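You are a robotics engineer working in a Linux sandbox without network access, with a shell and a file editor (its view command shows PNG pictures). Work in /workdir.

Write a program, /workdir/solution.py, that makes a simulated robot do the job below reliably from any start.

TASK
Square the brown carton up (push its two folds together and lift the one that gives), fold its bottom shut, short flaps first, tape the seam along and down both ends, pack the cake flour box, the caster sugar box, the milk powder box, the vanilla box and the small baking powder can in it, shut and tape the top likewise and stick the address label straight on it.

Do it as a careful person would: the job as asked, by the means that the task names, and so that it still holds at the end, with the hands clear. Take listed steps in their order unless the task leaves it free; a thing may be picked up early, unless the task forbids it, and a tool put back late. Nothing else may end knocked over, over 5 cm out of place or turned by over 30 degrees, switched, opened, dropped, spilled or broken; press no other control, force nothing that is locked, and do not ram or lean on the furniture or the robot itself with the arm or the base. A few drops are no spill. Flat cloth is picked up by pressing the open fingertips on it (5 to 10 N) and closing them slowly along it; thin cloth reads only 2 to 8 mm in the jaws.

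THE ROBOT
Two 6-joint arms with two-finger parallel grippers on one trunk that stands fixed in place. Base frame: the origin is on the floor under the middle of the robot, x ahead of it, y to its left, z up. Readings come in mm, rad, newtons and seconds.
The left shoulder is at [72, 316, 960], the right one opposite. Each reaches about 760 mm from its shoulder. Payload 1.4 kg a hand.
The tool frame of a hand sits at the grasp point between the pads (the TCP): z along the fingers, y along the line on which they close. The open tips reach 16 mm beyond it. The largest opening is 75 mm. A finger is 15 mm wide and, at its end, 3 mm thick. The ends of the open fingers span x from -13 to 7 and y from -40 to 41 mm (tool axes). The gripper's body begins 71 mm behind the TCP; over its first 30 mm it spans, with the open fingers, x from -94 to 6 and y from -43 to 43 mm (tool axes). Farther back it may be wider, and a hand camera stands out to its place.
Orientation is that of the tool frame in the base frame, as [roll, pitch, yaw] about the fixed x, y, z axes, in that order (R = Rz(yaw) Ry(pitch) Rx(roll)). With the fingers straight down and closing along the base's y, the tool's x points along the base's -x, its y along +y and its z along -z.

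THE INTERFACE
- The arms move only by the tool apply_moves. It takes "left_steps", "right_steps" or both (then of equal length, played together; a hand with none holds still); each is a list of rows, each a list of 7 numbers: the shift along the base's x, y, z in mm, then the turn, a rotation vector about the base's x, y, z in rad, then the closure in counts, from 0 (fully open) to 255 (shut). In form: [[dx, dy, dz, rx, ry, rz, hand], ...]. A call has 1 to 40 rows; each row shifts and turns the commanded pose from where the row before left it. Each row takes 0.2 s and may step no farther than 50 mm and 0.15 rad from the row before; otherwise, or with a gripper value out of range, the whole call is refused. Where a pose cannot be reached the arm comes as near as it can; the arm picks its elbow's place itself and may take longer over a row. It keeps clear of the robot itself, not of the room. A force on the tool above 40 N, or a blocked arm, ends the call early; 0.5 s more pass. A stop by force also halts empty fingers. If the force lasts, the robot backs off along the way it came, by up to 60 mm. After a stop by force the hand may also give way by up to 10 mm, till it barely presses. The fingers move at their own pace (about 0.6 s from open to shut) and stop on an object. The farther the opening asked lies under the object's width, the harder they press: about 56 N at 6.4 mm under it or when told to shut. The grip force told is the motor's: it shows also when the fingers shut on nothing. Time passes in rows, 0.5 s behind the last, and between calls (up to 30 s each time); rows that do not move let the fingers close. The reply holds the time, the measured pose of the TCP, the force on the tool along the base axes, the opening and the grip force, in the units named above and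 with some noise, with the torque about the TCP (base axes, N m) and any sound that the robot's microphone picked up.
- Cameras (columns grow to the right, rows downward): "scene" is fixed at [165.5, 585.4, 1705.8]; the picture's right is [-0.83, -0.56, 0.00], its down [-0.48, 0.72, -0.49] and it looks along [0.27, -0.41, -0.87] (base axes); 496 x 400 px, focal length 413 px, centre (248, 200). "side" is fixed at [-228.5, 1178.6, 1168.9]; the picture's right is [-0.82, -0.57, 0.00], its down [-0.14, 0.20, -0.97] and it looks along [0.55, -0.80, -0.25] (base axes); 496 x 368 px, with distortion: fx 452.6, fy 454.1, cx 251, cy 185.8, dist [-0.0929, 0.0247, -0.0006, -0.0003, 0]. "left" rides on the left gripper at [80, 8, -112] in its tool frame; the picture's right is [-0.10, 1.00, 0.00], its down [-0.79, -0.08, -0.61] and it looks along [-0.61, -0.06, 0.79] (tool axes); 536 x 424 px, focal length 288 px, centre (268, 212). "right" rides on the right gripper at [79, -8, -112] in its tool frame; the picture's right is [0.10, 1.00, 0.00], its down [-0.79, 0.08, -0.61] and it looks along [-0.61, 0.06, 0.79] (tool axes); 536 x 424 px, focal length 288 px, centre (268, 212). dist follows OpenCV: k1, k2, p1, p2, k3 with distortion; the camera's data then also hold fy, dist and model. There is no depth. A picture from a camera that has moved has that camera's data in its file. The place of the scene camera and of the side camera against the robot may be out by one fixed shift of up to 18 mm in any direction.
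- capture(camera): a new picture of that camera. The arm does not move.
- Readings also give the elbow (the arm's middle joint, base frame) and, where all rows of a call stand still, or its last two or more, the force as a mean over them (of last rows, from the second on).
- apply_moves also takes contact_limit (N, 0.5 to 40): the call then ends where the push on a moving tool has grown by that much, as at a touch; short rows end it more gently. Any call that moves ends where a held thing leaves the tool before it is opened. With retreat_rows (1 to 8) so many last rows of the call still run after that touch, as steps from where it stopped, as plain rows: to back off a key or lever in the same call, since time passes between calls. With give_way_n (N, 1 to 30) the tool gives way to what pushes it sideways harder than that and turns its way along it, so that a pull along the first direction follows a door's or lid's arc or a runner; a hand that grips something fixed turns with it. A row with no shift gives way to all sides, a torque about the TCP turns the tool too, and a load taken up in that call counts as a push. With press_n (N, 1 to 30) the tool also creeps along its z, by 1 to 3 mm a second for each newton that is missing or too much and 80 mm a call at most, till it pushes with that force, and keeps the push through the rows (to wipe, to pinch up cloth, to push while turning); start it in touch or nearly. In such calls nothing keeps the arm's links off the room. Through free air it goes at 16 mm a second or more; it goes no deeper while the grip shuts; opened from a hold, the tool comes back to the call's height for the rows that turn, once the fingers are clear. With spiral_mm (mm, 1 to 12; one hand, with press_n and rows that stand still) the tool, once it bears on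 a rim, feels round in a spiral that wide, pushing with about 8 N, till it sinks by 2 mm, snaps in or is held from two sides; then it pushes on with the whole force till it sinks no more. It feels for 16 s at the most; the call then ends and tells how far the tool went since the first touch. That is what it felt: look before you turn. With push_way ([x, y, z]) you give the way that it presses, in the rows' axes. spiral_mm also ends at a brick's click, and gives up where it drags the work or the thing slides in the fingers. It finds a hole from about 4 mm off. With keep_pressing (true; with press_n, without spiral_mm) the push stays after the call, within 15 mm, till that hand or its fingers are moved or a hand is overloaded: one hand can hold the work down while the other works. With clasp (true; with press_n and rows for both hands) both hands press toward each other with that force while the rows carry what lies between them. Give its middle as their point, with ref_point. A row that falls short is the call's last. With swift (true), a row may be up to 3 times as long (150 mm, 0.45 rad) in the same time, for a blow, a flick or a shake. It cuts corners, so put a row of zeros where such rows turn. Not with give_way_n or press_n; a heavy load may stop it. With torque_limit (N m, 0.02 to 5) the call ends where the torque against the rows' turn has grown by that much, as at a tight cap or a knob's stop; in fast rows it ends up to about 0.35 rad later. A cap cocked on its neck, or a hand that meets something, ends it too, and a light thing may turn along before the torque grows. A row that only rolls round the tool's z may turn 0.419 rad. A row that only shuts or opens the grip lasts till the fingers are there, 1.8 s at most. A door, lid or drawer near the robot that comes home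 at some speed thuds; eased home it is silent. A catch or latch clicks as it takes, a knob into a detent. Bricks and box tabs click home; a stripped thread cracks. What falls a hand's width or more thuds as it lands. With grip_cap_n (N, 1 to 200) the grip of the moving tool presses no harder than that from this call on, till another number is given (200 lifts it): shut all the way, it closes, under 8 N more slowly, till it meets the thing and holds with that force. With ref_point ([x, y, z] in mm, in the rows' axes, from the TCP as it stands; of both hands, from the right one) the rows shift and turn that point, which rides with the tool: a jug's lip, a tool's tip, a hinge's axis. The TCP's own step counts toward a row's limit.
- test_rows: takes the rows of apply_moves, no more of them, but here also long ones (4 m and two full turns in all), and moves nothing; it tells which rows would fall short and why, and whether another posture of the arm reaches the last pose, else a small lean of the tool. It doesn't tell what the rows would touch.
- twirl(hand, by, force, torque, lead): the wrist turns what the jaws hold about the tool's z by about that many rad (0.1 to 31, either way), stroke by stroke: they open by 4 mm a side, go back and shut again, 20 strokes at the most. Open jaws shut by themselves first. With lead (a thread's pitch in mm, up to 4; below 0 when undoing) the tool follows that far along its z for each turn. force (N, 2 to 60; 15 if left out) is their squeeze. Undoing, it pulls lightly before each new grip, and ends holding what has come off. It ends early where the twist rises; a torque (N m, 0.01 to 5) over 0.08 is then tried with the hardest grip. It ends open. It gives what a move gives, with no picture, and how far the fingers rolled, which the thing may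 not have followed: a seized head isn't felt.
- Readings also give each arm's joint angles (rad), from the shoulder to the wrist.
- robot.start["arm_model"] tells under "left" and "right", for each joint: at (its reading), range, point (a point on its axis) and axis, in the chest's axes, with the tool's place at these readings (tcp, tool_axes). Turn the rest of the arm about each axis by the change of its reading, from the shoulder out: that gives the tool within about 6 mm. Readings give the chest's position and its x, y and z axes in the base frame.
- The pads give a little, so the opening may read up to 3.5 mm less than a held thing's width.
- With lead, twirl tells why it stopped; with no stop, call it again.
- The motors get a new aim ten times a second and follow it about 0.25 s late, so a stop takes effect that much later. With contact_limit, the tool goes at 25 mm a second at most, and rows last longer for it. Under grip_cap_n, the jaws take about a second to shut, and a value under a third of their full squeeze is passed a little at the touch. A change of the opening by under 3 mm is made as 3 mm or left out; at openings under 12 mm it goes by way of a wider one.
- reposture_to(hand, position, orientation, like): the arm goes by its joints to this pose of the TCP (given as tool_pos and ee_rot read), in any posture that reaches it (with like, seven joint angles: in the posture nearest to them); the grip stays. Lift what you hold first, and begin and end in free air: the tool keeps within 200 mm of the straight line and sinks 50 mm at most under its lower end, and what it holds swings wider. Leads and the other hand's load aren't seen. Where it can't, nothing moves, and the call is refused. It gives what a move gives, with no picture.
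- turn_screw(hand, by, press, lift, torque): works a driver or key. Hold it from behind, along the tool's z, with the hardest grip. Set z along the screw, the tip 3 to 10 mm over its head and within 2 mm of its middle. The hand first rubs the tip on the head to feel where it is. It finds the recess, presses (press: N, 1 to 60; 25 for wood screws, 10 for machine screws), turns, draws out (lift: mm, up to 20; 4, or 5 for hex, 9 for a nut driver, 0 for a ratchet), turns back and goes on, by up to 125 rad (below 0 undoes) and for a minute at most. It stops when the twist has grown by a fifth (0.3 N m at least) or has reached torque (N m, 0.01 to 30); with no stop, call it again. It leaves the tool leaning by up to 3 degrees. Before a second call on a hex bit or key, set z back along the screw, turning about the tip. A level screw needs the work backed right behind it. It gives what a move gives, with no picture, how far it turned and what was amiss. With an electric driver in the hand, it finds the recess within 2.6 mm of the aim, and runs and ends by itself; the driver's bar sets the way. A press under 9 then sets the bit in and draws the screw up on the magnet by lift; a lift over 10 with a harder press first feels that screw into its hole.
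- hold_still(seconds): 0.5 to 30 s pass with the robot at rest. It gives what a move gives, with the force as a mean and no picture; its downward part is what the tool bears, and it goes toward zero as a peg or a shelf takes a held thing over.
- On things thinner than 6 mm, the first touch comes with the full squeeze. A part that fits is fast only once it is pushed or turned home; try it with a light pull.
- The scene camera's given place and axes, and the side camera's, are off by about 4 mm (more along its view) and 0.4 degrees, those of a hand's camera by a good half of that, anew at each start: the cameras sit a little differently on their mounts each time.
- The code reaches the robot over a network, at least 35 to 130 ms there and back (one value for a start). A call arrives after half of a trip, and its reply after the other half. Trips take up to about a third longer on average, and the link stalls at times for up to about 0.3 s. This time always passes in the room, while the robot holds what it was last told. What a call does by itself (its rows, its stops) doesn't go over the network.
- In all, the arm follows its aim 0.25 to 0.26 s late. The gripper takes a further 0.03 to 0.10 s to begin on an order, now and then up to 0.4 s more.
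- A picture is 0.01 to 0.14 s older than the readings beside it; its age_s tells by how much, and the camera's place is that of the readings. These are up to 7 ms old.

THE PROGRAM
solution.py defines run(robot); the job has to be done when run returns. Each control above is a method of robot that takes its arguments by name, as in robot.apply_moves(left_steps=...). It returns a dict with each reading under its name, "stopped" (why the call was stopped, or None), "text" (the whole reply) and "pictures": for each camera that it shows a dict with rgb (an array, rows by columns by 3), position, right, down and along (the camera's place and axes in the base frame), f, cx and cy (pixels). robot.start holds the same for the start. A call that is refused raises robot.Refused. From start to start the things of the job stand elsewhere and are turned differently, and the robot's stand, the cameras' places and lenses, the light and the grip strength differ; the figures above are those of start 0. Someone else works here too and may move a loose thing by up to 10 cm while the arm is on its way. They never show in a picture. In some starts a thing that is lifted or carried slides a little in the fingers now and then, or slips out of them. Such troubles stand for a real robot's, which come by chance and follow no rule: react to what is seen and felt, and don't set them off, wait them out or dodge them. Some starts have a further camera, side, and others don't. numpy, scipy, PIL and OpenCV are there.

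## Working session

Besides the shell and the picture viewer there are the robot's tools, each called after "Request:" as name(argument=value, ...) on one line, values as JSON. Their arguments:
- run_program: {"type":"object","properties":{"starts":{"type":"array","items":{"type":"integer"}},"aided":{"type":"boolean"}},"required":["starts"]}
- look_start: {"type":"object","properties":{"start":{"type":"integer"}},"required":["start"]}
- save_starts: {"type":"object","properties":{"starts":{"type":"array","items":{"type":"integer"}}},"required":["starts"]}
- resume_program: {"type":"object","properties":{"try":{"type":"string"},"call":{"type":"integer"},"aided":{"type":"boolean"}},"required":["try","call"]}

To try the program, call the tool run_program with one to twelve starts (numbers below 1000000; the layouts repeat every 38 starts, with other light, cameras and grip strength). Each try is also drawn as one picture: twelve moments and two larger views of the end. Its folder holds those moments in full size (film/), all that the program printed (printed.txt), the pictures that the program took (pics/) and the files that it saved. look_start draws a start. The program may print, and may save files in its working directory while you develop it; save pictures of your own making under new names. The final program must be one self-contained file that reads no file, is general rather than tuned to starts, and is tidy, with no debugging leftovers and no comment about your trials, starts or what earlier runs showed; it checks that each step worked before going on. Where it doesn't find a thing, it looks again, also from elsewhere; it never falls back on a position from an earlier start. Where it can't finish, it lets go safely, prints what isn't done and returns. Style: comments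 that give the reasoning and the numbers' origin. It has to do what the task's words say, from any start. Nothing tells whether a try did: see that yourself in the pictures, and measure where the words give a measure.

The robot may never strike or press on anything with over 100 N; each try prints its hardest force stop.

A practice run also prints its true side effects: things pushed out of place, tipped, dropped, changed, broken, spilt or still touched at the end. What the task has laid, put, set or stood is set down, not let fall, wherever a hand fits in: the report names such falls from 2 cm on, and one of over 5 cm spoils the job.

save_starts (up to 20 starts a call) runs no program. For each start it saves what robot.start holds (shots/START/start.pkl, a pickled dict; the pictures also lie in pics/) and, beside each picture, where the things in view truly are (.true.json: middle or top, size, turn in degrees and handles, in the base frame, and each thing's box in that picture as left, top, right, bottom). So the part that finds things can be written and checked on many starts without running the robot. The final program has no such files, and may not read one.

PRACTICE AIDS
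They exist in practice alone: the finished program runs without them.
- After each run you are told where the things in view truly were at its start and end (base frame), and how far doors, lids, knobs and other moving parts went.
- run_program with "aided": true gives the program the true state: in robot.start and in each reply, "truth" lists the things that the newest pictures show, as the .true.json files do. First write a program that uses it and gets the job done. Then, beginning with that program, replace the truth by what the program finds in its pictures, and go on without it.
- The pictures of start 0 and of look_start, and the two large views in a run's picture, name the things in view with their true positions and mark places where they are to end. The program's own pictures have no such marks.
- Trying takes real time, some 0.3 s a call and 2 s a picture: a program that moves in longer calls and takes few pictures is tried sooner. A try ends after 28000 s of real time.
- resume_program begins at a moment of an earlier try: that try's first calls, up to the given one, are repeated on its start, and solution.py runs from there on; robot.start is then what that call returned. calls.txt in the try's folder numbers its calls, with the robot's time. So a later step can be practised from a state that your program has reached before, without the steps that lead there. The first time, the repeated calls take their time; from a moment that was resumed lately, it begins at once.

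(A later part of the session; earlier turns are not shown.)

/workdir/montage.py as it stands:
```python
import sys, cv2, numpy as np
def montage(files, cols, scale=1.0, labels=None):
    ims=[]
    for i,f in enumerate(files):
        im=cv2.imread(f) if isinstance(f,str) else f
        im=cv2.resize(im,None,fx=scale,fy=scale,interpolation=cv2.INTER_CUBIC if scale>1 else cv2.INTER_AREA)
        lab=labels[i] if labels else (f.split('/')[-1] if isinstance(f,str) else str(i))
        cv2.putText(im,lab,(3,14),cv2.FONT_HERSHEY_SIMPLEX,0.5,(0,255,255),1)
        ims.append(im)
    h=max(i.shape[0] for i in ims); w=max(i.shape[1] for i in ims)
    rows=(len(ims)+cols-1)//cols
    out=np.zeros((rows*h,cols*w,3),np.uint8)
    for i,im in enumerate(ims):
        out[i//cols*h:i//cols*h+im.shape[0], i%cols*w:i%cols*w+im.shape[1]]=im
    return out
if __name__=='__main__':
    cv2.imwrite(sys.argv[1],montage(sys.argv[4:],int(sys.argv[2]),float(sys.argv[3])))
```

View /workdir/v/a.png

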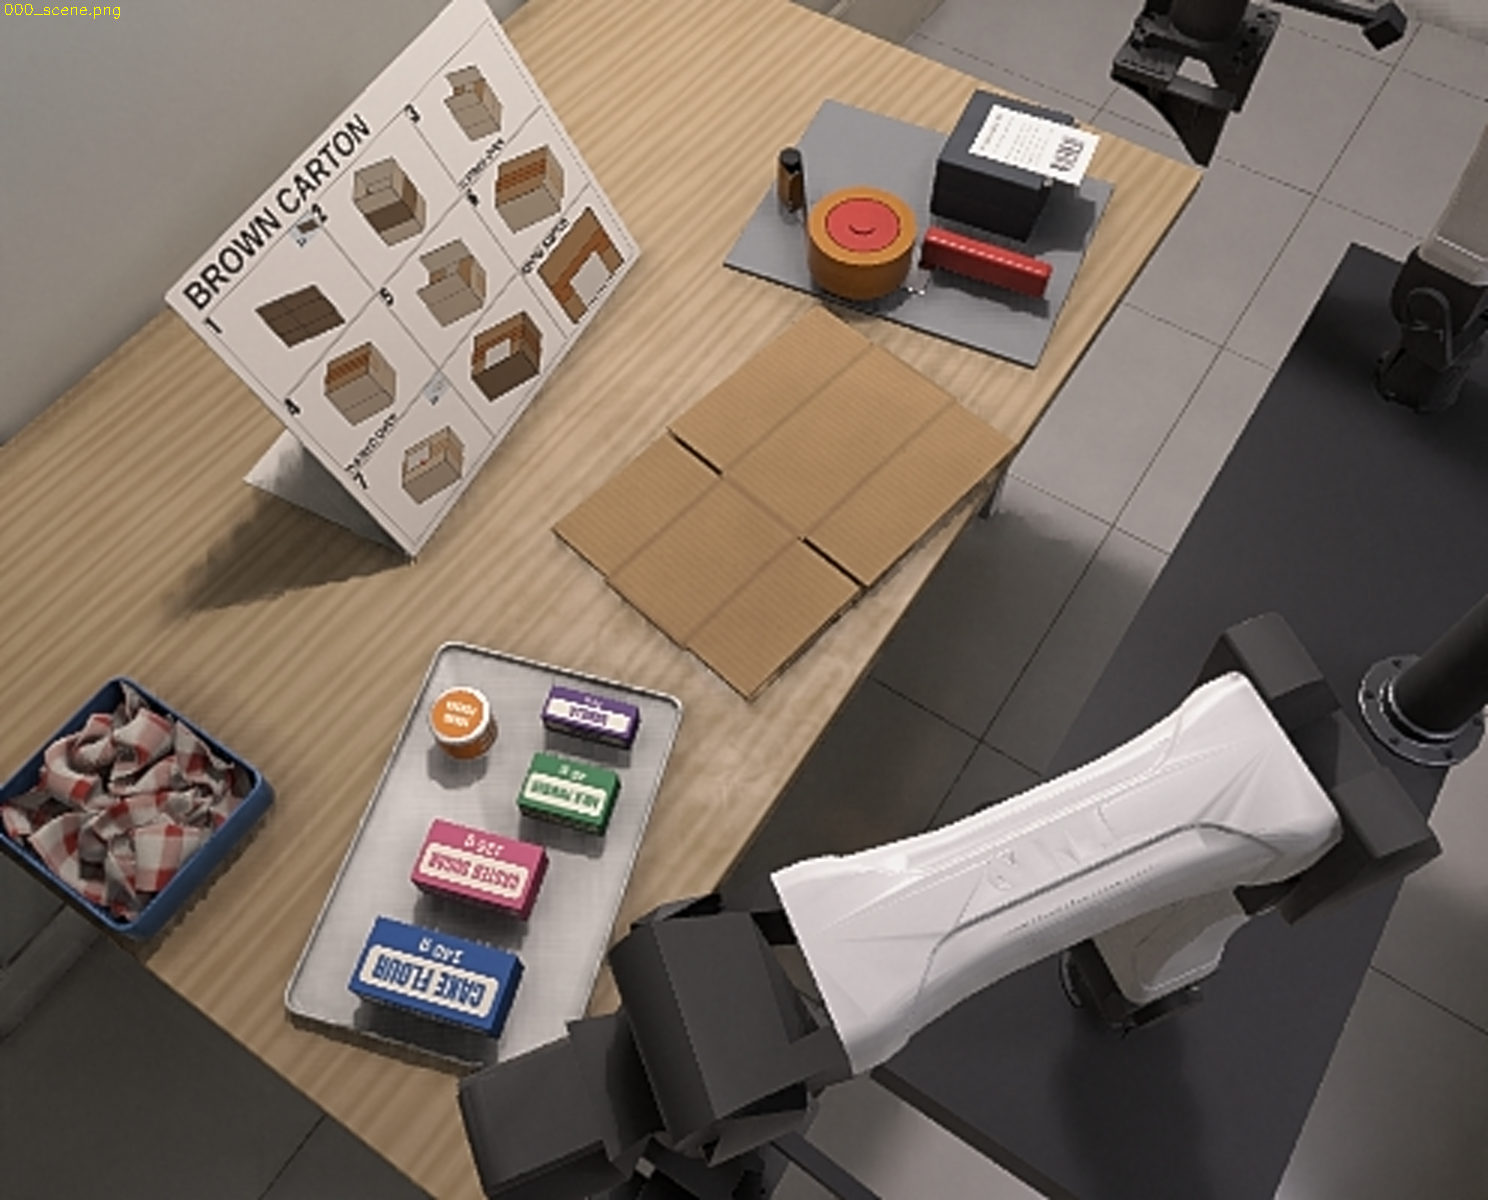

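View /workdir/v/b.png

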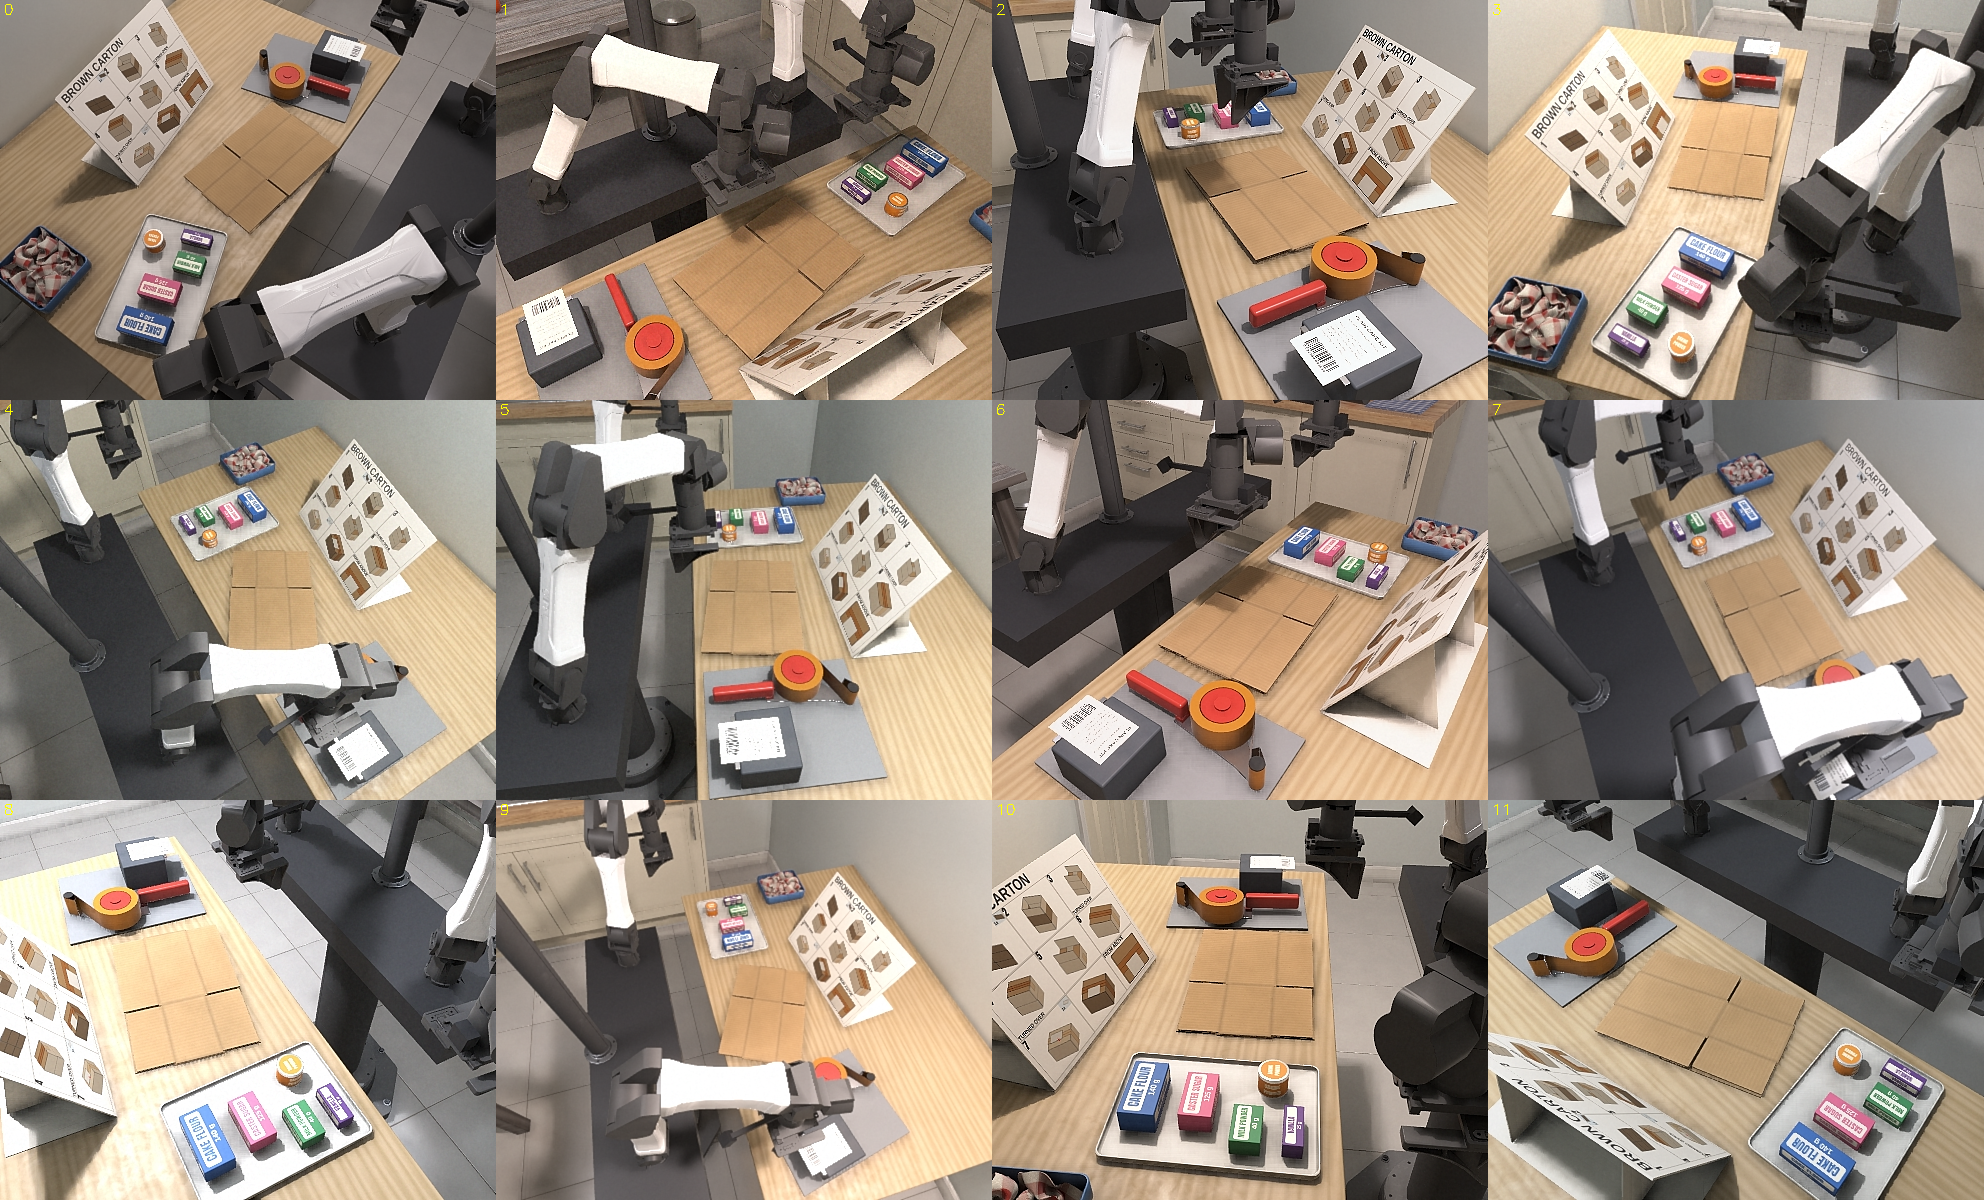

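```bash
cd /workdir; cat > truth.py <<'E'
import json,glob
def truth(s):
    T={}
    for f in glob.glob(f'shots/{s}/pics/*.true.json'):
        for t in json.load(open(f))['things']: T[t['name']]=t
    return T
E
python3 -c "
from truth import *
import pickle
names=set()
for s in range(38): names|=set(truth(s))
print(names)
for n in ['brown carton','red tape gun','address label','white goods tray']:
    print(n)
    for s in range(38):
        t=truth(s).get(n)
        if t: print(s,t.get('centre'),t.get('size'),t.get('yaw'),t.get('foot_top_z'),t.get('handles',''))
for s in range(38):
    d=pickle.load(open(f'shots/{s}/start.pkl','rb'))
    print(s,list(d['pictures']),d['pictures']['scene']['position'],d['pictures']['scene']['f'],d['pictures']['scene']['rgb'].shape,'dist' in d['pictures']['scene'],d['pictures']['left']['f'],d['pictures']['left']['rgb'].shape,'dist' in d['pictures']['left'],d['chest position'])
"
```

```text
{'address label', 'brown carton back bottom flap', 'brown carton left wall', 'brown carton left top flap', 'small baking powder can', 'brown carton front bottom flap', 'vanilla box', 'brown carton', 'brown carton front top flap', 'tape board', 'red tape gun', 'brown carton back wall', 'milk powder box', 'brown carton back top flap', 'white goods tray', 'brown carton inside', 'brown carton right wall', 'label feeder', 'brown carton right bottom flap', 'brown carton right top flap', 'brown carton left bottom flap', 'caster sugar box', 'cake flour box'}
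brown carton
0 [504.0, 95.0, 742.0] [220.0, 101.0, 4.0] -100.0 [740.0, 743.0] 
1 [369.0, 136.0, 742.0] [220.0, 101.0, 4.0] -78.0 [740.0, 743.0] 
2 [401.0, -24.0, 742.0] [220.0, 101.0, 4.0] -81.0 [740.0, 743.0] 
3 [447.0, 52.0, 742.0] [220.0, 101.0, 4.0] -87.0 [740.0, 743.0] 
4 [515.0, 36.0, 742.0] [220.0, 101.0, 4.0] -120.0 [740.0, 743.0] 
5 [459.0, 129.0, 742.0] [220.0, 101.0, 4.0] -97.0 [740.0, 743.0] 
6 [398.0, 39.0, 742.0] [220.0, 101.0, 4.0] -88.0 [740.0, 743.0] 
7 [445.0, 136.0, 742.0] [220.0, 101.0, 4.0] -93.0 [740.0, 743.0] 
8 [513.0, 86.0, 742.0] [220.0, 101.0, 4.0] -100.0 [740.0, 743.0] 
10 [501.0, 2.0, 742.0] [220.0, 101.0, 4.0] -90.0 [740.0, 743.0] 
11 [413.0, 136.0, 742.0] [220.0, 101.0, 4.0] -73.0 [740.0, 743.0] 
12 [452.0, 27.0, 742.0] [220.0, 101.0, 4.0] -88.0 [740.0, 743.0] 
13 [495.0, 93.0, 742.0] [220.0, 101.0, 4.0] -85.0 [740.0, 743.0] 
14 [470.0, 124.0, 742.0] [220.0, 101.0, 4.0] -118.0 [740.0, 743.0] 
15 [400.0, 148.0, 742.0] [220.0, 101.0, 4.0] -92.0 [740.0, 743.0] 
16 [431.0, 111.0, 742.0] [220.0, 101.0, 4.0] -103.0 [740.0, 743.0] 
17 [502.0, 124.0, 742.0] [220.0, 101.0, 4.0] -91.0 [740.0, 743.0] 
18 [338.0, 49.0, 742.0] [220.0, 101.0, 4.0] -96.0 [740.0, 743.0] 
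19 [452.0, 77.0, 742.0] [220.0, 101.0, 4.0] -101.0 [740.0, 743.0] 
20 [415.0, 173.0, 742.0] [220.0, 101.0, 4.0] -100.0 [740.0, 743.0] 
21 [507.0, 59.0, 742.0] [220.0, 101.0, 4.0] -90.0 [740.0, 743.0] 
22 [365.0, 70.0, 742.0] [220.0, 101.0, 4.0] -82.0 [740.0, 743.0] 
23 [450.0, 188.0, 742.0] [220.0, 101.0, 4.0] -90.0 [740.0, 743.0] 
24 [422.0, 74.0, 742.0] [220.0, 101.0, 4.0] -102.0 [740.0, 743.0] 
25 [463.0, 92.0, 742.0] [220.0, 101.0, 4.0] -115.0 [740.0, 743.0] 
26 [503.0, 91.0, 742.0] [220.0, 101.0, 4.0] -108.0 [740.0, 743.0] 
27 [462.0, 208.0, 742.0] [220.0, 101.0, 4.0] -117.0 [740.0, 743.0] 
28 [425.0, 97.0, 742.0] [220.0, 101.0, 4.0] -90.0 [740.0, 743.0] 
29 [398.0, 133.0, 742.0] [220.0, 101.0, 4.0] -93.0 [740.0, 743.0] 
30 [469.0, -35.0, 742.0] [220.0, 101.0, 4.0] -110.0 [740.0, 743.0] 
31 [379.0, 16.0, 742.0] [220.0, 101.0, 4.0] -71.0 [740.0, 743.0] 
32 [476.0, 78.0, 742.0] [220.0, 101.0, 4.0] -76.0 [740.0, 743.0] 
33 [411.0, 212.0, 742.0] [220.0, 101.0, 4.0] -104.0 [740.0, 743.0] 
34 [547.0, 174.0, 742.0] [220.0, 101.0, 4.0] -101.0 [740.0, 743.0] 
35 [437.0, 12.0, 742.0] [220.0, 101.0, 4.0] -89.0 [740.0, 743.0] 
36 [423.0, 95.0, 742.0] [220.0, 101.0, 4.0] -88.0 [740.0, 743.0] 
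37 [530.0, 136.0, 742.0] [220.0, 101.0, 4.0] -87.0 [740.0, 743.0] 
red tape gun
0 [544.0, -269.0, 777.0] [307.0, 125.0, 58.0] 9.0 [748.0, 806.0] [[455.0, -301.0, 777.0]]
3 [513.0, -278.0, 777.0] [307.0, 125.0, 58.0] 3.0 [748.0, 806.0] [[421.0, -301.0, 777.0]]
4 [499.0, -359.0, 777.0] [307.0, 125.0, 58.0] 0.0 [748.0, 806.0] [[405.0, -376.0, 777.0]]
7 [436.0, -212.0, 777.0] [307.0, 125.0, 58.0] -1.0 [748.0, 806.0] [[342.0, -227.0, 777.0]]
9 [512.0, -239.0, 777.0] [307.0, 125.0, 58.0] 11.0 [748.0, 806.0] [[423.0, -274.0, 777.0]]
11 [446.0, -241.0, 777.0] [307.0, 125.0, 58.0] -1.0 [748.0, 806.0] [[352.0, -257.0, 777.0]]
16 [474.0, -255.0, 777.0] [307.0, 125.0, 58.0] -2.0 [748.0, 806.0] [[380.0, -268.0, 777.0]]
18 [409.0, -312.0, 777.0] [307.0, 125.0, 58.0] 0.0 [748.0, 806.0] [[315.0, -329.0, 777.0]]
21 [561.0, -306.0, 777.0] [307.0, 125.0, 58.0] -1.0 [748.0, 806.0] [[467.0, -322.0, 777.0]]
22 [376.0, -309.0, 777.0] [307.0, 125.0, 58.0] 1.0 [748.0, 806.0] [[283.0, -328.0, 777.0]]
24 [479.0, -356.0, 777.0] [307.0, 125.0, 58.0] -7.0 [748.0, 806.0] [[384.0, -362.0, 777.0]]
26 [561.0, -299.0, 777.0] [307.0, 125.0, 58.0] -8.0 [748.0, 806.0] [[466.0, -304.0, 777.0]]
27 [462.0, -198.0, 777.0] [307.0, 125.0, 58.0] -5.0 [748.0, 806.0] [[367.0, -208.0, 777.0]]
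28 [459.0, -262.0, 777.0] [307.0, 125.0, 58.0] 0.0 [748.0, 806.0] [[365.0, -279.0, 777.0]]
30 [531.0, -398.0, 777.0] [307.0, 125.0, 58.0] 5.0 [748.0, 806.0] [[439.0, -423.0, 777.0]]
31 [431.0, -333.0, 777.0] [307.0, 125.0, 58.0] 6.0 [748.0, 806.0] [[340.0, -360.0, 777.0]]
33 [441.0, -212.0, 777.0] [307.0, 125.0, 58.0] 10.0 [748.0, 806.0] [[352.0, -246.0, 777.0]]
34 [526.0, -209.0, 777.0] [307.0, 125.0, 58.0] 2.0 [748.0, 806.0] [[433.0, -229.0, 777.0]]
35 [434.0, -344.0, 777.0] [307.0, 125.0, 58.0] 9.0 [748.0, 806.0] [[345.0, -376.0, 777.0]]
address label
0 [480.0, -429.0, 823.0] [76.0, 114.0, 0.0] -81.0 [822.0, 824.0] 
1 [306.0, -392.0, 823.0] [76.0, 114.0, 0.0] -92.0 [822.0, 824.0] 
2 [344.0, -559.0, 823.0] [76.0, 114.0, 0.0] -80.0 [822.0, 824.0] 
3 [433.0, -430.0, 823.0] [76.0, 114.0, 0.0] -87.0 [822.0, 824.0] 
4 [410.0, -506.0, 823.0] [76.0, 114.0, 0.0] -90.0 [822.0, 824.0] 
5 [391.0, -378.0, 823.0] [76.0, 114.0, 0.0] -90.0 [822.0, 824.0] 
6 [384.0, -468.0, 823.0] [76.0, 114.0, 0.0] -90.0 [822.0, 824.0] 
7 [344.0, -357.0, 823.0] [76.0, 114.0, 0.0] -91.0 [822.0, 824.0] 
8 [406.0, -424.0, 823.0] [76.0, 114.0, 0.0] -96.0 [822.0, 824.0] 
9 [453.0, -401.0, 823.0] [76.0, 114.0, 0.0] -79.0 [822.0, 824.0] 
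10 [482.0, -496.0, 823.0] [76.0, 114.0, 0.0] -86.0 [822.0, 824.0] 
11 [355.0, -388.0, 823.0] [76.0, 114.0, 0.0] -91.0 [822.0, 824.0] 
12 [398.0, -553.0, 823.0] [76.0, 114.0, 0.0] -85.0 [822.0, 824.0] 
13 [410.0, -441.0, 823.0] [76.0, 114.0, 0.0] -87.0 [822.0, 824.0] 
14 [403.0, -424.0, 823.0] [76.0, 114.0, 0.0] -78.0 [822.0, 824.0] 
15 [375.0, -378.0, 823.0] [76.0, 114.0, 0.0] -88.0 [822.0, 824.0] 
16 [379.0, -398.0, 823.0] [76.0, 114.0, 0.0] -92.0 [822.0, 824.0] 
17 [431.0, -364.0, 823.0] [76.0, 114.0, 0.0] -87.0 [822.0, 824.0] 
18 [320.0, -459.0, 823.0] [76.0, 114.0, 0.0] -90.0 [822.0, 824.0] 
19 [459.0, -466.0, 823.0] [76.0, 114.0, 0.0] -75.0 [822.0, 824.0] 
20 [320.0, -359.0, 823.0] [76.0, 114.0, 0.0] -90.0 [822.0, 824.0] 
21 [469.0, -452.0, 823.0] [76.0, 114.0, 0.0] -91.0 [822.0, 824.0] 
22 [290.0, -458.0, 823.0] [76.0, 114.0, 0.0] -89.0 [822.0, 824.0] 
23 [437.0, -339.0, 823.0] [76.0, 114.0, 0.0] -87.0 [822.0, 824.0] 
24 [373.0, -492.0, 823.0] [76.0, 114.0, 0.0] -97.0 [822.0, 824.0] 
25 [416.0, -470.0, 823.0] [76.0, 114.0, 0.0] -79.0 [822.0, 824.0] 
26 [453.0, -433.0, 823.0] [76.0, 114.0, 0.0] -98.0 [822.0, 824.0] 
27 [361.0, -337.0, 823.0] [76.0, 114.0, 0.0] -95.0 [822.0, 824.0] 
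28 [370.0, -409.0, 823.0] [76.0, 114.0, 0.0] -90.0 [822.0, 824.0] 
29 [345.0, -355.0, 823.0] [76.0, 114.0, 0.0] -97.0 [822.0, 824.0] 
30 [455.0, -553.0, 823.0] [76.0, 114.0, 0.0] -85.0 [822.0, 824.0] 
31 [357.0, -489.0, 823.0] [76.0, 114.0, 0.0] -84.0 [822.0, 824.0] 
32 [399.0, -419.0, 823.0] [76.0, 114.0, 0.0] -95.0 [822.0, 824.0] 
33 [380.0, -373.0, 823.0] [76.0, 114.0, 0.0] -80.0 [822.0, 824.0] 
34 [442.0, -359.0, 823.0] [76.0, 114.0, 0.0] -88.0 [822.0, 824.0] 
35 [370.0, -504.0, 823.0] [76.0, 114.0, 0.0] -81.0 [822.0, 824.0] 
36 [393.0, -417.0, 823.0] [76.0, 114.0, 0.0] -88.0 [822.0, 824.0] 
37 [470.0, -385.0, 823.0] [76.0, 114.0, 0.0] -86.0 [822.0, 824.0] 
white goods tray
0 [497.0, 439.0, 746.0] [220.0, 320.0, 12.0] 18.0 [740.0, 752.0] 
1 [333.0, 496.0, 746.0] [220.0, 320.0, 12.0] 9.0 [740.0, 752.0] 
2 [395.0, 275.0, 746.0] [220.0, 320.0, 12.0] -90.0 [740.0, 752.0] 
3 [435.0, 462.0, 746.0] [220.0, 320.0, 12.0] 166.0 [740.0, 752.0] 
4 [496.0, 318.0, 746.0] [220.0, 320.0, 12.0] -90.0 [740.0, 752.0] 
7 [445.0, 425.0, 746.0] [220.0, 320.0, 12.0] -90.0 [740.0, 752.0] 
8 [480.0, 367.0, 746.0] [220.0, 320.0, 12.0] -89.0 [740.0, 752.0] 
9 [446.0, 480.0, 746.0] [220.0, 320.0, 12.0] 179.0 [740.0, 752.0] 
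11 [429.0, 417.0, 746.0] [220.0, 320.0, 12.0] -89.0 [740.0, 752.0] 
12 [445.0, 275.0, 746.0] [220.0, 320.0, 12.0] -90.0 [740.0, 752.0] 
16 [398.0, 507.0, 746.0] [220.0, 320.0, 12.0] -11.0 [740.0, 752.0] 
18 [303.0, 435.0, 746.0] [220.0, 320.0, 12.0] -178.0 [740.0, 752.0] 
19 [477.0, 368.0, 746.0] [220.0, 320.0, 12.0] -88.0 [740.0, 752.0] 
20 [395.0, 425.0, 746.0] [220.0, 320.0, 12.0] -90.0 [740.0, 752.0] 
21 [475.0, 429.0, 746.0] [220.0, 320.0, 12.0] 172.0 [740.0, 752.0] 
22 [323.0, 392.0, 746.0] [220.0, 320.0, 12.0] -177.0 [740.0, 752.0] 
24 [445.0, 325.0, 746.0] [220.0, 320.0, 12.0] -90.0 [740.0, 752.0] 
26 [490.0, 412.0, 746.0] [220.0, 320.0, 12.0] 174.0 [740.0, 752.0] 
27 [445.0, 475.0, 746.0] [220.0, 320.0, 12.0] -90.0 [740.0, 752.0] 
28 [404.0, 458.0, 746.0] [220.0, 320.0, 12.0] 165.0 [740.0, 752.0] 
29 [424.0, 400.0, 746.0] [220.0, 320.0, 12.0] -80.0 [740.0, 752.0] 
30 [434.0, 345.0, 746.0] [220.0, 320.0, 12.0] 176.0 [740.0, 752.0] 
31 [395.0, 325.0, 746.0] [220.0, 320.0, 12.0] -90.0 [740.0, 752.0] 
33 [372.0, 516.0, 746.0] [220.0, 320.0, 12.0] 176.0 [740.0, 752.0] 
34 [468.0, 499.0, 746.0] [220.0, 320.0, 12.0] -9.0 [740.0, 752.0] 
35 [382.0, 392.0, 746.0] [220.0, 320.0, 12.0] -177.0 [740.0, 752.0] 
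37 [482.0, 463.0, 746.0] [220.0, 320.0, 12.0] -174.0 [740.0, 752.0] 
0 ['scene', 'right', 'left', 'side'] [ 165.5  585.4 1705.8] 412.7 (400, 496, 3) False 287.5 (424, 536, 3) False [-0.2, -0.0, 960.0]
1 ['scene', 'right', 'left', 'side'] [ 837.2 -290.6 1652. ] 462.9 (400, 496, 3) False 287.5 (424, 536, 3) False [-0.1, 0.1, 960.2]
2 ['scene', 'right', 'left', 'side'] [  86.5 -913.9 1360. ] 487.3 (400, 496, 3) False 287.5 (424, 536, 3) False [-0.1, 0.1, 959.9]
3 ['scene', 'right', 'left', 'side'] [ 238.   811.2 1541.4] 406.4 (400, 496, 3) False 287.5 (424, 536, 3) False [0.2, 0.1, 960.0]
4 ['scene', 'right', 'left', 'side'] [ 125.3 -506.5 1736.8] 376.4 (400, 496, 3) False 287.5 (424, 536, 3) False [0.1, 0.2, 960.2]
5 ['scene', 'right', 'left', 'side'] [ 348.7 -690.3 1508.7] 380.0 (400, 496, 3) False 287.5 (424, 536, 3) False [0.1, 0.0, 959.9]
6 ['scene', 'right', 'left', 'side'] [ 807.9 -707.6 1399.3] 448.0 (400, 496, 3) False 287.5 (424, 536, 3) False [-0.0, 0.0, 960.0]
7 ['scene', 'right', 'left', 'side'] [ 112.9 -408.9 1647.3] 370.5 (400, 496, 3) False 287.5 (424, 536, 3) False [-0.0, -0.1, 960.0]
8 ['scene', 'right', 'left', 'side'] [ 679.8  720.  1555.5] 491.6 (400, 496, 3) False 287.5 (424, 536, 3) False [-0.0, -0.2, 960.0]
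9 ['scene', 'right', 'left', 'side'] [ 226.9 -492.1 1729.1] 339.9 (400, 496, 3) False 287.5 (424, 536, 3) False [-0.0, -0.0, 960.1]
10 ['scene', 'right', 'left', 'side'] [ 428.8  861.9 1405. ] 549.5 (400, 496, 3) False 287.5 (424, 536, 3) False [0.0, -0.2, 959.9]
11 ['scene', 'right', 'left', 'side'] [ 847.5  520.4 1545.3] 473.0 (400, 496, 3) False 287.5 (424, 536, 3) False [0.0, -0.1, 959.8]
12 ['scene', 'right', 'left', 'side'] [ 699.2 -346.4 1770.1] 416.0 (400, 496, 3) False 287.5 (424, 536, 3) False [-0.2, -0.1, 960.0]
13 ['scene', 'right', 'left', 'side'] [ 774.9  683.4 1552.9] 492.0 (400, 496, 3) False 287.5 (424, 536, 3) False [0.1, -0.1, 959.9]
14 ['scene', 'right', 'left', 'side'] [ 296.4  641.2 1663.8] 404.9 (400, 496, 3) False 287.5 (424, 536, 3) False [-0.1, 0.1, 960.1]
15 ['scene', 'right', 'left', 'side'] [ 700.3 1094.9 1729.9] 549.5 (400, 496, 3) False 287.5 (424, 536, 3) False [-0.0, -0.1, 960.0]
16 ['scene', 'right', 'left', 'side'] [ 275.3  717.7 1690.8] 365.8 (400, 496, 3) False 287.5 (424, 536, 3) False [-0.1, 0.1, 960.3]
17 ['scene', 'right', 'left', 'side'] [  -6.4 1099.5 2292.4] 549.5 (400, 496, 3) False 287.5 (424, 536, 3) False [0.2, 0.2, 960.0]
18 ['scene', 'right', 'left', 'side'] [ 731.8 -644.2 1525. ] 387.5 (400, 496, 3) False 287.5 (424, 536, 3) False [-0.0, -0.1, 960.0]
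19 ['scene', 'right', 'left', 'side'] [ 840.2 -523.7 1592.6] 367.1 (400, 496, 3) False 287.5 (424, 536, 3) False [0.1, -0.1, 960.2]
20 ['scene', 'right', 'left', 'side'] [ 738.6  539.2 1569. ] 461.7 (400, 496, 3) False 287.5 (424, 536, 3) False [-0.3, 0.2, 960.1]
21 ['scene', 'right', 'left', 'side'] [ 125.6  575.7 1726. ] 377.0 (400, 496, 3) False 287.5 (424, 536, 3) False [0.1, -0.2, 959.8]
22 ['scene', 'right', 'left', 'side'] [-458.6 -896.6 2189.9] 549.5 (400, 496, 3) False 287.5 (424, 536, 3) False [0.1, -0.2, 960.0]
23 ['scene', 'right', 'left', 'side'] [ 768.4  650.4 1619.5] 470.1 (400, 496, 3) False 287.5 (424, 536, 3) False [0.0, -0.1, 960.0]
24 ['scene', 'right', 'left', 'side'] [ 382.9  668.6 1643.1] 456.5 (400, 496, 3) False 287.5 (424, 536, 3) False [0.0, 0.0, 960.1]
25 ['scene', 'right', 'left', 'side'] [ 363.3  840.9 1529.4] 506.4 (400, 496, 3) False 287.5 (424, 536, 3) False [0.1, 0.2, 959.9]
26 ['scene', 'right', 'left', 'side'] [ 153.4 1217.1 2201.8] 549.5 (400, 496, 3) False 287.5 (424, 536, 3) False [0.0, -0.2, 960.1]
27 ['scene', 'right', 'left', 'side'] [-221.5 1375.6 1801.3] 549.5 (400, 496, 3) False 287.5 (424, 536, 3) False [0.1, -0.2, 960.1]
28 ['scene', 'right', 'left', 'side'] [ -54.8 -409.5 1669.6] 436.7 (400, 496, 3) False 287.5 (424, 536, 3) False [-0.1, 0.0, 959.9]
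29 ['scene', 'right', 'left', 'side'] [ 873.8  964.8 1602.9] 549.5 (400, 496, 3) False 287.5 (424, 536, 3) False [0.1, -0.1, 960.1]
30 ['scene', 'right', 'left', 'side'] [ 352.1  579.  1704.3] 376.4 (400, 496, 3) False 287.5 (424, 536, 3) False [0.0, -0.1, 959.9]
31 ['scene', 'right', 'left', 'side'] [ 786.7  499.1 1487.7] 470.9 (400, 496, 3) False 287.5 (424, 536, 3) False [-0.0, -0.0, 960.0]
32 ['scene', 'right', 'left', 'side'] [ 200.5  732.2 1553.6] 549.5 (400, 496, 3) False 287.5 (424, 536, 3) False [0.0, -0.1, 960.0]
33 ['scene', 'right', 'left', 'side'] [ 704.5  726.1 1603.4] 404.5 (400, 496, 3) False 287.5 (424, 536, 3) False [-0.1, -0.1, 960.0]
34 ['scene', 'right', 'left', 'side'] [ 388.   797.9 1609.8] 386.0 (400, 496, 3) False 287.5 (424, 536, 3) False [-0.0, -0.0, 960.0]
35 ['scene', 'right', 'left', 'side'] [ 858.4  555.3 1552.6] 407.7 (400, 496, 3) False 287.5 (424, 536, 3) False [0.0, -0.1, 959.8]
36 ['scene', 'right', 'left', 'side'] [ 929.9  595.1 1521. ] 424.7 (400, 496, 3) False 287.5 (424, 536, 3) False [-0.2, 0.1, 960.0]
37 ['scene', 'right', 'left', 'side'] [  50.4  900.8 1880.8] 549.5 (400, 496, 3) False 287.5 (424, 536, 3) False [-0.1, 0.0, 960.1]
```

```bash
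cd /workdir; python3 -c "
from truth import *
for s in [1,2,6,18,36]:
    print('---',s)
    for n,t in sorted(truth(s).items()):
        if 'carton' in n: print({k:v for k,v in t.items() if k!='box'})
"
cat > rect.py <<'E'
import pickle, numpy as np, cv2
def proj(cam,P):
    P=np.asarray(P,float); d=P-np.asarray(cam['position'])
    x=d@np.asarray(cam['right']); y=d@np.asarray(cam['down']); z=d@np.asarray(cam['along'])
    u=x/z; v=y/z
    if 'dist' in cam:
        k1,k2,p1,p2,k3=cam['dist']; r=u*u+v*v; g=1+k1*r+k2*r*r+k3*r**3
        u,v=u*g+2*p1*u*v+p2*(r+2*u*u), v*g+p1*(r+2*v*v)+2*p2*u*v
    return np.stack([cam['cx']+cam['f']*u, cam['cy']+cam.get('fy',cam['f'])*v],-1), z
def topview(cam,z=745,x=(200,900),y=(-700,700),s=1.0):
    X=np.arange(x[1],x[0],-s); Y=np.arange(y[1],y[0],-s)
    P=np.stack(np.broadcast_arrays(X[:,None],Y[None,:],z),-1)
    uv,d=proj(cam,P); uv[d<=0]=-1
    return cv2.remap(cam['rgb'],uv[...,0].astype('f4'),uv[...,1].astype('f4'),cv2.INTER_CUBIC)
E
python3 -c "
from montage import *
cv2.imwrite('v/b.png',montage([f'shots/{i}/pics/000_scene.png' for i in range(12,38,1)][:16],4,1,[str(i) for i in range(12,28)]))
"
```

```text
--- 1
{'name': 'brown carton', 'centre': [369.0, 136.0, 742.0], 'size': [220.0, 101.0, 4.0], 'yaw': -78.0, 'tilt': 0, 'foot_top_z': [740.0, 743.0]}
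{'name': 'brown carton back bottom flap', 'centre': [314.0, -29.0, 751.0], 'handles': [[293.0, -70.0, 751.0]], 'moves': 'turns', 'axis': [0.21, -0.98, 0.0], 'pivot': [351.0, -21.0, 751.0], 'now': 0.0, 'shut_open': [90.0, 0.0]}
{'name': 'brown carton back top flap', 'centre': [488.0, 8.0, 751.0], 'handles': [[517.0, 15.0, 751.0]], 'moves': 'turns', 'axis': [-0.21, 0.98, 0.0], 'pivot': [450.0, 0.0, 751.0], 'now': -0.0, 'shut_open': [90.0, 0.0]}
{'name': 'brown carton back wall', 'centre': [401.0, -10.0, 751.0], 'moves': 'turns', 'axis': [-0.98, -0.21, 0.0], 'pivot': [424.0, -118.0, 749.0], 'now': 178.0, 'shut_open': [90.0, 0.0]}
{'name': 'brown carton front bottom flap', 'centre': [282.0, 117.0, 742.0], 'handles': [[246.0, 146.0, 742.0]], 'moves': 'turns', 'axis': [-0.21, 0.98, 0.0], 'pivot': [320.0, 125.0, 742.0], 'now': 0.0, 'shut_open': [90.0, 0.0]}
{'name': 'brown carton front top flap', 'centre': [456.0, 155.0, 742.0], 'handles': [[485.0, 161.0, 742.0]], 'moves': 'turns', 'axis': [0.21, -0.98, 0.0], 'pivot': [419.0, 147.0, 742.0], 'now': 0.0, 'shut_open': [90.0, 0.0]}
{'name': 'brown carton inside', 'top': [326.0, 127.0, 818.0], 'size': [208.0, 138.0], 'yaw': -78.0}
{'name': 'brown carton left bottom flap', 'centre': [279.0, 152.0, 748.0], 'handles': [[255.0, 123.0, 749.0]], 'moves': 'turns', 'axis': [0.21, -0.98, 0.03], 'pivot': [316.0, 160.0, 748.0], 'now': 0.0, 'shut_open': [90.0, 0.0]}
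{'name': 'brown carton left wall', 'centre': [362.0, 170.0, 748.0], 'moves': 'turns', 'axis': [-0.98, -0.21, 0.0], 'pivot': [378.0, 97.0, 749.0], 'now': 2.0, 'shut_open': [90.0, 0.0]}
--- 2
{'name': 'brown carton', 'centre': [401.0, -24.0, 742.0], 'size': [220.0, 101.0, 4.0], 'yaw': -81.0, 'tilt': 0, 'foot_top_z': [740.0, 743.0]}
{'name': 'brown carton back bottom flap', 'centre': [336.0, -186.0, 751.0], 'handles': [[312.0, -226.0, 751.0]], 'moves': 'turns', 'axis': [0.15, -0.99, 0.0], 'pivot': [373.0, -180.0, 751.0], 'now': 0.0, 'shut_open': [90.0, 0.0]}
{'name': 'brown carton back top flap', 'centre': [511.0, -159.0, 751.0], 'handles': [[541.0, -154.0, 751.0]], 'moves': 'turns', 'axis': [-0.15, 0.99, 0.0], 'pivot': [474.0, -165.0, 751.0], 'now': 0.0, 'shut_open': [90.0, 0.0]}
{'name': 'brown carton back wall', 'centre': [424.0, -172.0, 751.0], 'moves': 'turns', 'axis': [-0.99, -0.15, 0.0], 'pivot': [440.0, -281.0, 749.0], 'now': 178.0, 'shut_open': [90.0, 0.0]}
{'name': 'brown carton front bottom flap', 'centre': [313.0, -38.0, 742.0], 'handles': [[278.0, -7.0, 742.0]], 'moves': 'turns', 'axis': [-0.15, 0.99, 0.0], 'pivot': [351.0, -32.0, 742.0], 'now': 0.0, 'shut_open': [90.0, 0.0]}
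{'name': 'brown carton inside', 'top': [357.0, -31.0, 818.0], 'size': [208.0, 138.0], 'yaw': -81.0}
{'name': 'brown carton left bottom flap', 'centre': [311.0, -2.0, 748.0], 'handles': [[286.0, -31.0, 749.0]], 'moves': 'turns', 'axis': [0.15, -0.99, 0.03], 'pivot': [349.0, 3.0, 748.0], 'now': 0.0, 'shut_open': [90.0, 0.0]}
{'name': 'brown carton left wall', 'centre': [395.0, 11.0, 748.0], 'moves': 'turns', 'axis': [-0.99, -0.15, 0.0], 'pivot': [407.0, -64.0, 749.0], 'now': 2.0, 'shut_open': [90.0, 0.0]}
{'name': 'brown carton right bottom flap', 'centre': [345.0, -220.0, 744.0], 'handles': [[312.0, -201.0, 744.0]], 'moves': 'turns', 'axis': [-0.15, 0.99, -0.03], 'pivot': [383.0, -214.0, 744.0], 'now': -0.0, 'shut_open': [90.0, 0.0]}
--- 6
{'name': 'brown carton', 'centre': [398.0, 39.0, 742.0], 'size': [220.0, 101.0, 4.0], 'yaw': -88.0, 'tilt': 0, 'foot_top_z': [740.0, 743.0]}
{'name': 'brown carton back bottom flap', 'centre': [316.0, -115.0, 751.0], 'handles': [[288.0, -152.0, 751.0]], 'moves': 'turns', 'axis': [0.04, -1.0, 0.0], 'pivot': [354.0, -113.0, 751.0], 'now': 0.0, 'shut_open': [90.0, 0.0]}
{'name': 'brown carton back top flap', 'centre': [493.0, -107.0, 751.0], 'handles': [[523.0, -106.0, 751.0]], 'moves': 'turns', 'axis': [-0.04, 1.0, 0.0], 'pivot': [455.0, -109.0, 751.0], 'now': 0.0, 'shut_open': [90.0, 0.0]}
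{'name': 'brown carton back wall', 'centre': [405.0, -111.0, 751.0], 'moves': 'turns', 'axis': [-1.0, -0.04, 0.0], 'pivot': [409.0, -221.0, 749.0], 'now': 178.0, 'shut_open': [90.0, 0.0]}
{'name': 'brown carton front bottom flap', 'centre': [309.0, 35.0, 742.0], 'handles': [[278.0, 69.0, 742.0]], 'moves': 'turns', 'axis': [-0.04, 1.0, 0.0], 'pivot': [348.0, 37.0, 742.0], 'now': 0.0, 'shut_open': [90.0, 0.0]}
{'name': 'brown carton inside', 'top': [354.0, 37.0, 818.0], 'size': [208.0, 138.0], 'yaw': -88.0}
{'name': 'brown carton left bottom flap', 'centre': [312.0, 70.0, 748.0], 'handles': [[283.0, 45.0, 749.0]], 'moves': 'turns', 'axis': [0.04, -1.0, 0.03], 'pivot': [350.0, 72.0, 748.0], 'now': 0.0, 'shut_open': [90.0, 0.0]}
{'name': 'brown carton left wall', 'centre': [397.0, 74.0, 748.0], 'moves': 'turns', 'axis': [-1.0, -0.04, 0.0], 'pivot': [400.0, -1.0, 749.0], 'now': 2.0, 'shut_open': [90.0, 0.0]}
{'name': 'brown carton right bottom flap', 'centre': [321.0, -150.0, 744.0], 'handles': [[290.0, -127.0, 744.0]], 'moves': 'turns', 'axis': [-0.04, 1.0, -0.03], 'pivot': [359.0, -148.0, 744.0], 'now': -0.0, 'shut_open': [90.0, 0.0]}
{'name': 'brown carton right wall', 'centre': [406.0, -146.0, 744.0], 'moves': 'turns', 'axis': [-1.0, -0.04, 0.0], 'pivot': [403.0, -71.0, 743.0], 'now': 2.0, 'shut_open': [90.0, 0.0]}
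--- 18
{'name': 'brown carton', 'centre': [338.0, 49.0, 742.0], 'size': [220.0, 101.0, 4.0], 'yaw': -96.0, 'tilt': 0, 'foot_top_z': [740.0, 743.0]}
{'name': 'brown carton back wall', 'centre': [323.0, -100.0, 751.0], 'moves': 'turns', 'axis': [-1.0, 0.1, 0.0], 'pivot': [313.0, -210.0, 749.0], 'now': 178.0, 'shut_open': [90.0, 0.0]}
{'name': 'brown carton inside', 'top': [294.0, 53.0, 818.0], 'size': [208.0, 138.0], 'yaw': -96.0}
{'name': 'brown carton right bottom flap', 'centre': [235.0, -127.0, 744.0], 'handles': [[208.0, -100.0, 744.0]], 'moves': 'turns', 'axis': [0.1, 0.99, -0.03], 'pivot': [273.0, -130.0, 744.0], 'now': -0.0, 'shut_open': [90.0, 0.0]}
{'name': 'brown carton right top flap', 'centre': [405.0, -143.0, 744.0], 'handles': [[434.0, -146.0, 744.0]], 'moves': 'turns', 'axis': [-0.1, -0.99, 0.03], 'pivot': [367.0, -140.0, 744.0], 'now': -0.0, 'shut_open': [90.0, 0.0]}
{'name': 'brown carton right wall', 'centre': [320.0, -135.0, 744.0], 'moves': 'turns', 'axis': [-1.0, 0.1, 0.0], 'pivot': [327.0, -60.0, 743.0], 'now': 2.0, 'shut_open': [90.0, 0.0]}
--- 36
{'name': 'brown carton', 'centre': [423.0, 95.0, 742.0], 'size': [220.0, 101.0, 4.0], 'yaw': -88.0, 'tilt': 0, 'foot_top_z': [740.0, 743.0]}
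{'name': 'brown carton back bottom flap', 'centre': [338.0, -57.0, 751.0], 'handles': [[310.0, -94.0, 751.0]], 'moves': 'turns', 'axis': [0.03, -1.0, 0.0], 'pivot': [377.0, -56.0, 751.0], 'now': 0.0, 'shut_open': [90.0, 0.0]}
{'name': 'brown carton back top flap', 'centre': [516.0, -53.0, 751.0], 'handles': [[546.0, -52.0, 751.0]], 'moves': 'turns', 'axis': [-0.03, 1.0, 0.0], 'pivot': [478.0, -54.0, 751.0], 'now': 0.0, 'shut_open': [90.0, 0.0]}
{'name': 'brown carton back wall', 'centre': [427.0, -55.0, 751.0], 'moves': 'turns', 'axis': [-1.0, -0.03, 0.0], 'pivot': [430.0, -165.0, 749.0], 'now': 178.0, 'shut_open': [90.0, 0.0]}
{'name': 'brown carton front bottom flap', 'centre': [334.0, 92.0, 742.0], 'handles': [[304.0, 127.0, 742.0]], 'moves': 'turns', 'axis': [-0.03, 1.0, 0.0], 'pivot': [373.0, 93.0, 742.0], 'now': 0.0, 'shut_open': [90.0, 0.0]}
{'name': 'brown carton front top flap', 'centre': [512.0, 97.0, 742.0], 'handles': [[542.0, 98.0, 742.0]], 'moves': 'turns', 'axis': [0.03, -1.0, 0.0], 'pivot': [474.0, 96.0, 742.0], 'now': 0.0, 'shut_open': [90.0, 0.0]}
{'name': 'brown carton inside', 'top': [379.0, 94.0, 818.0], 'size': [208.0, 138.0], 'yaw': -88.0}
{'name': 'brown carton left bottom flap', 'centre': [337.0, 128.0, 748.0], 'handles': [[308.0, 103.0, 749.0]], 'moves': 'turns', 'axis': [0.03, -1.0, 0.03], 'pivot': [376.0, 129.0, 748.0], 'now': 0.0, 'shut_open': [90.0, 0.0]}
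{'name': 'brown carton left top flap', 'centre': [507.0, 132.0, 748.0], 'handles': [[537.0, 133.0, 748.0]], 'moves': 'turns', 'axis': [-0.03, 1.0, -0.03], 'pivot': [469.0, 131.0, 748.0], 'now': 0.0, 'shut_open': [90.0, 0.0]}
{'name': 'brown carton left wall', 'centre': [422.0, 130.0, 748.0], 'moves': 'turns', 'axis': [-1.0, -0.03, 0.0], 'pivot': [424.0, 55.0, 749.0], 'now': 2.0, 'shut_open': [90.0, 0.0]}
```

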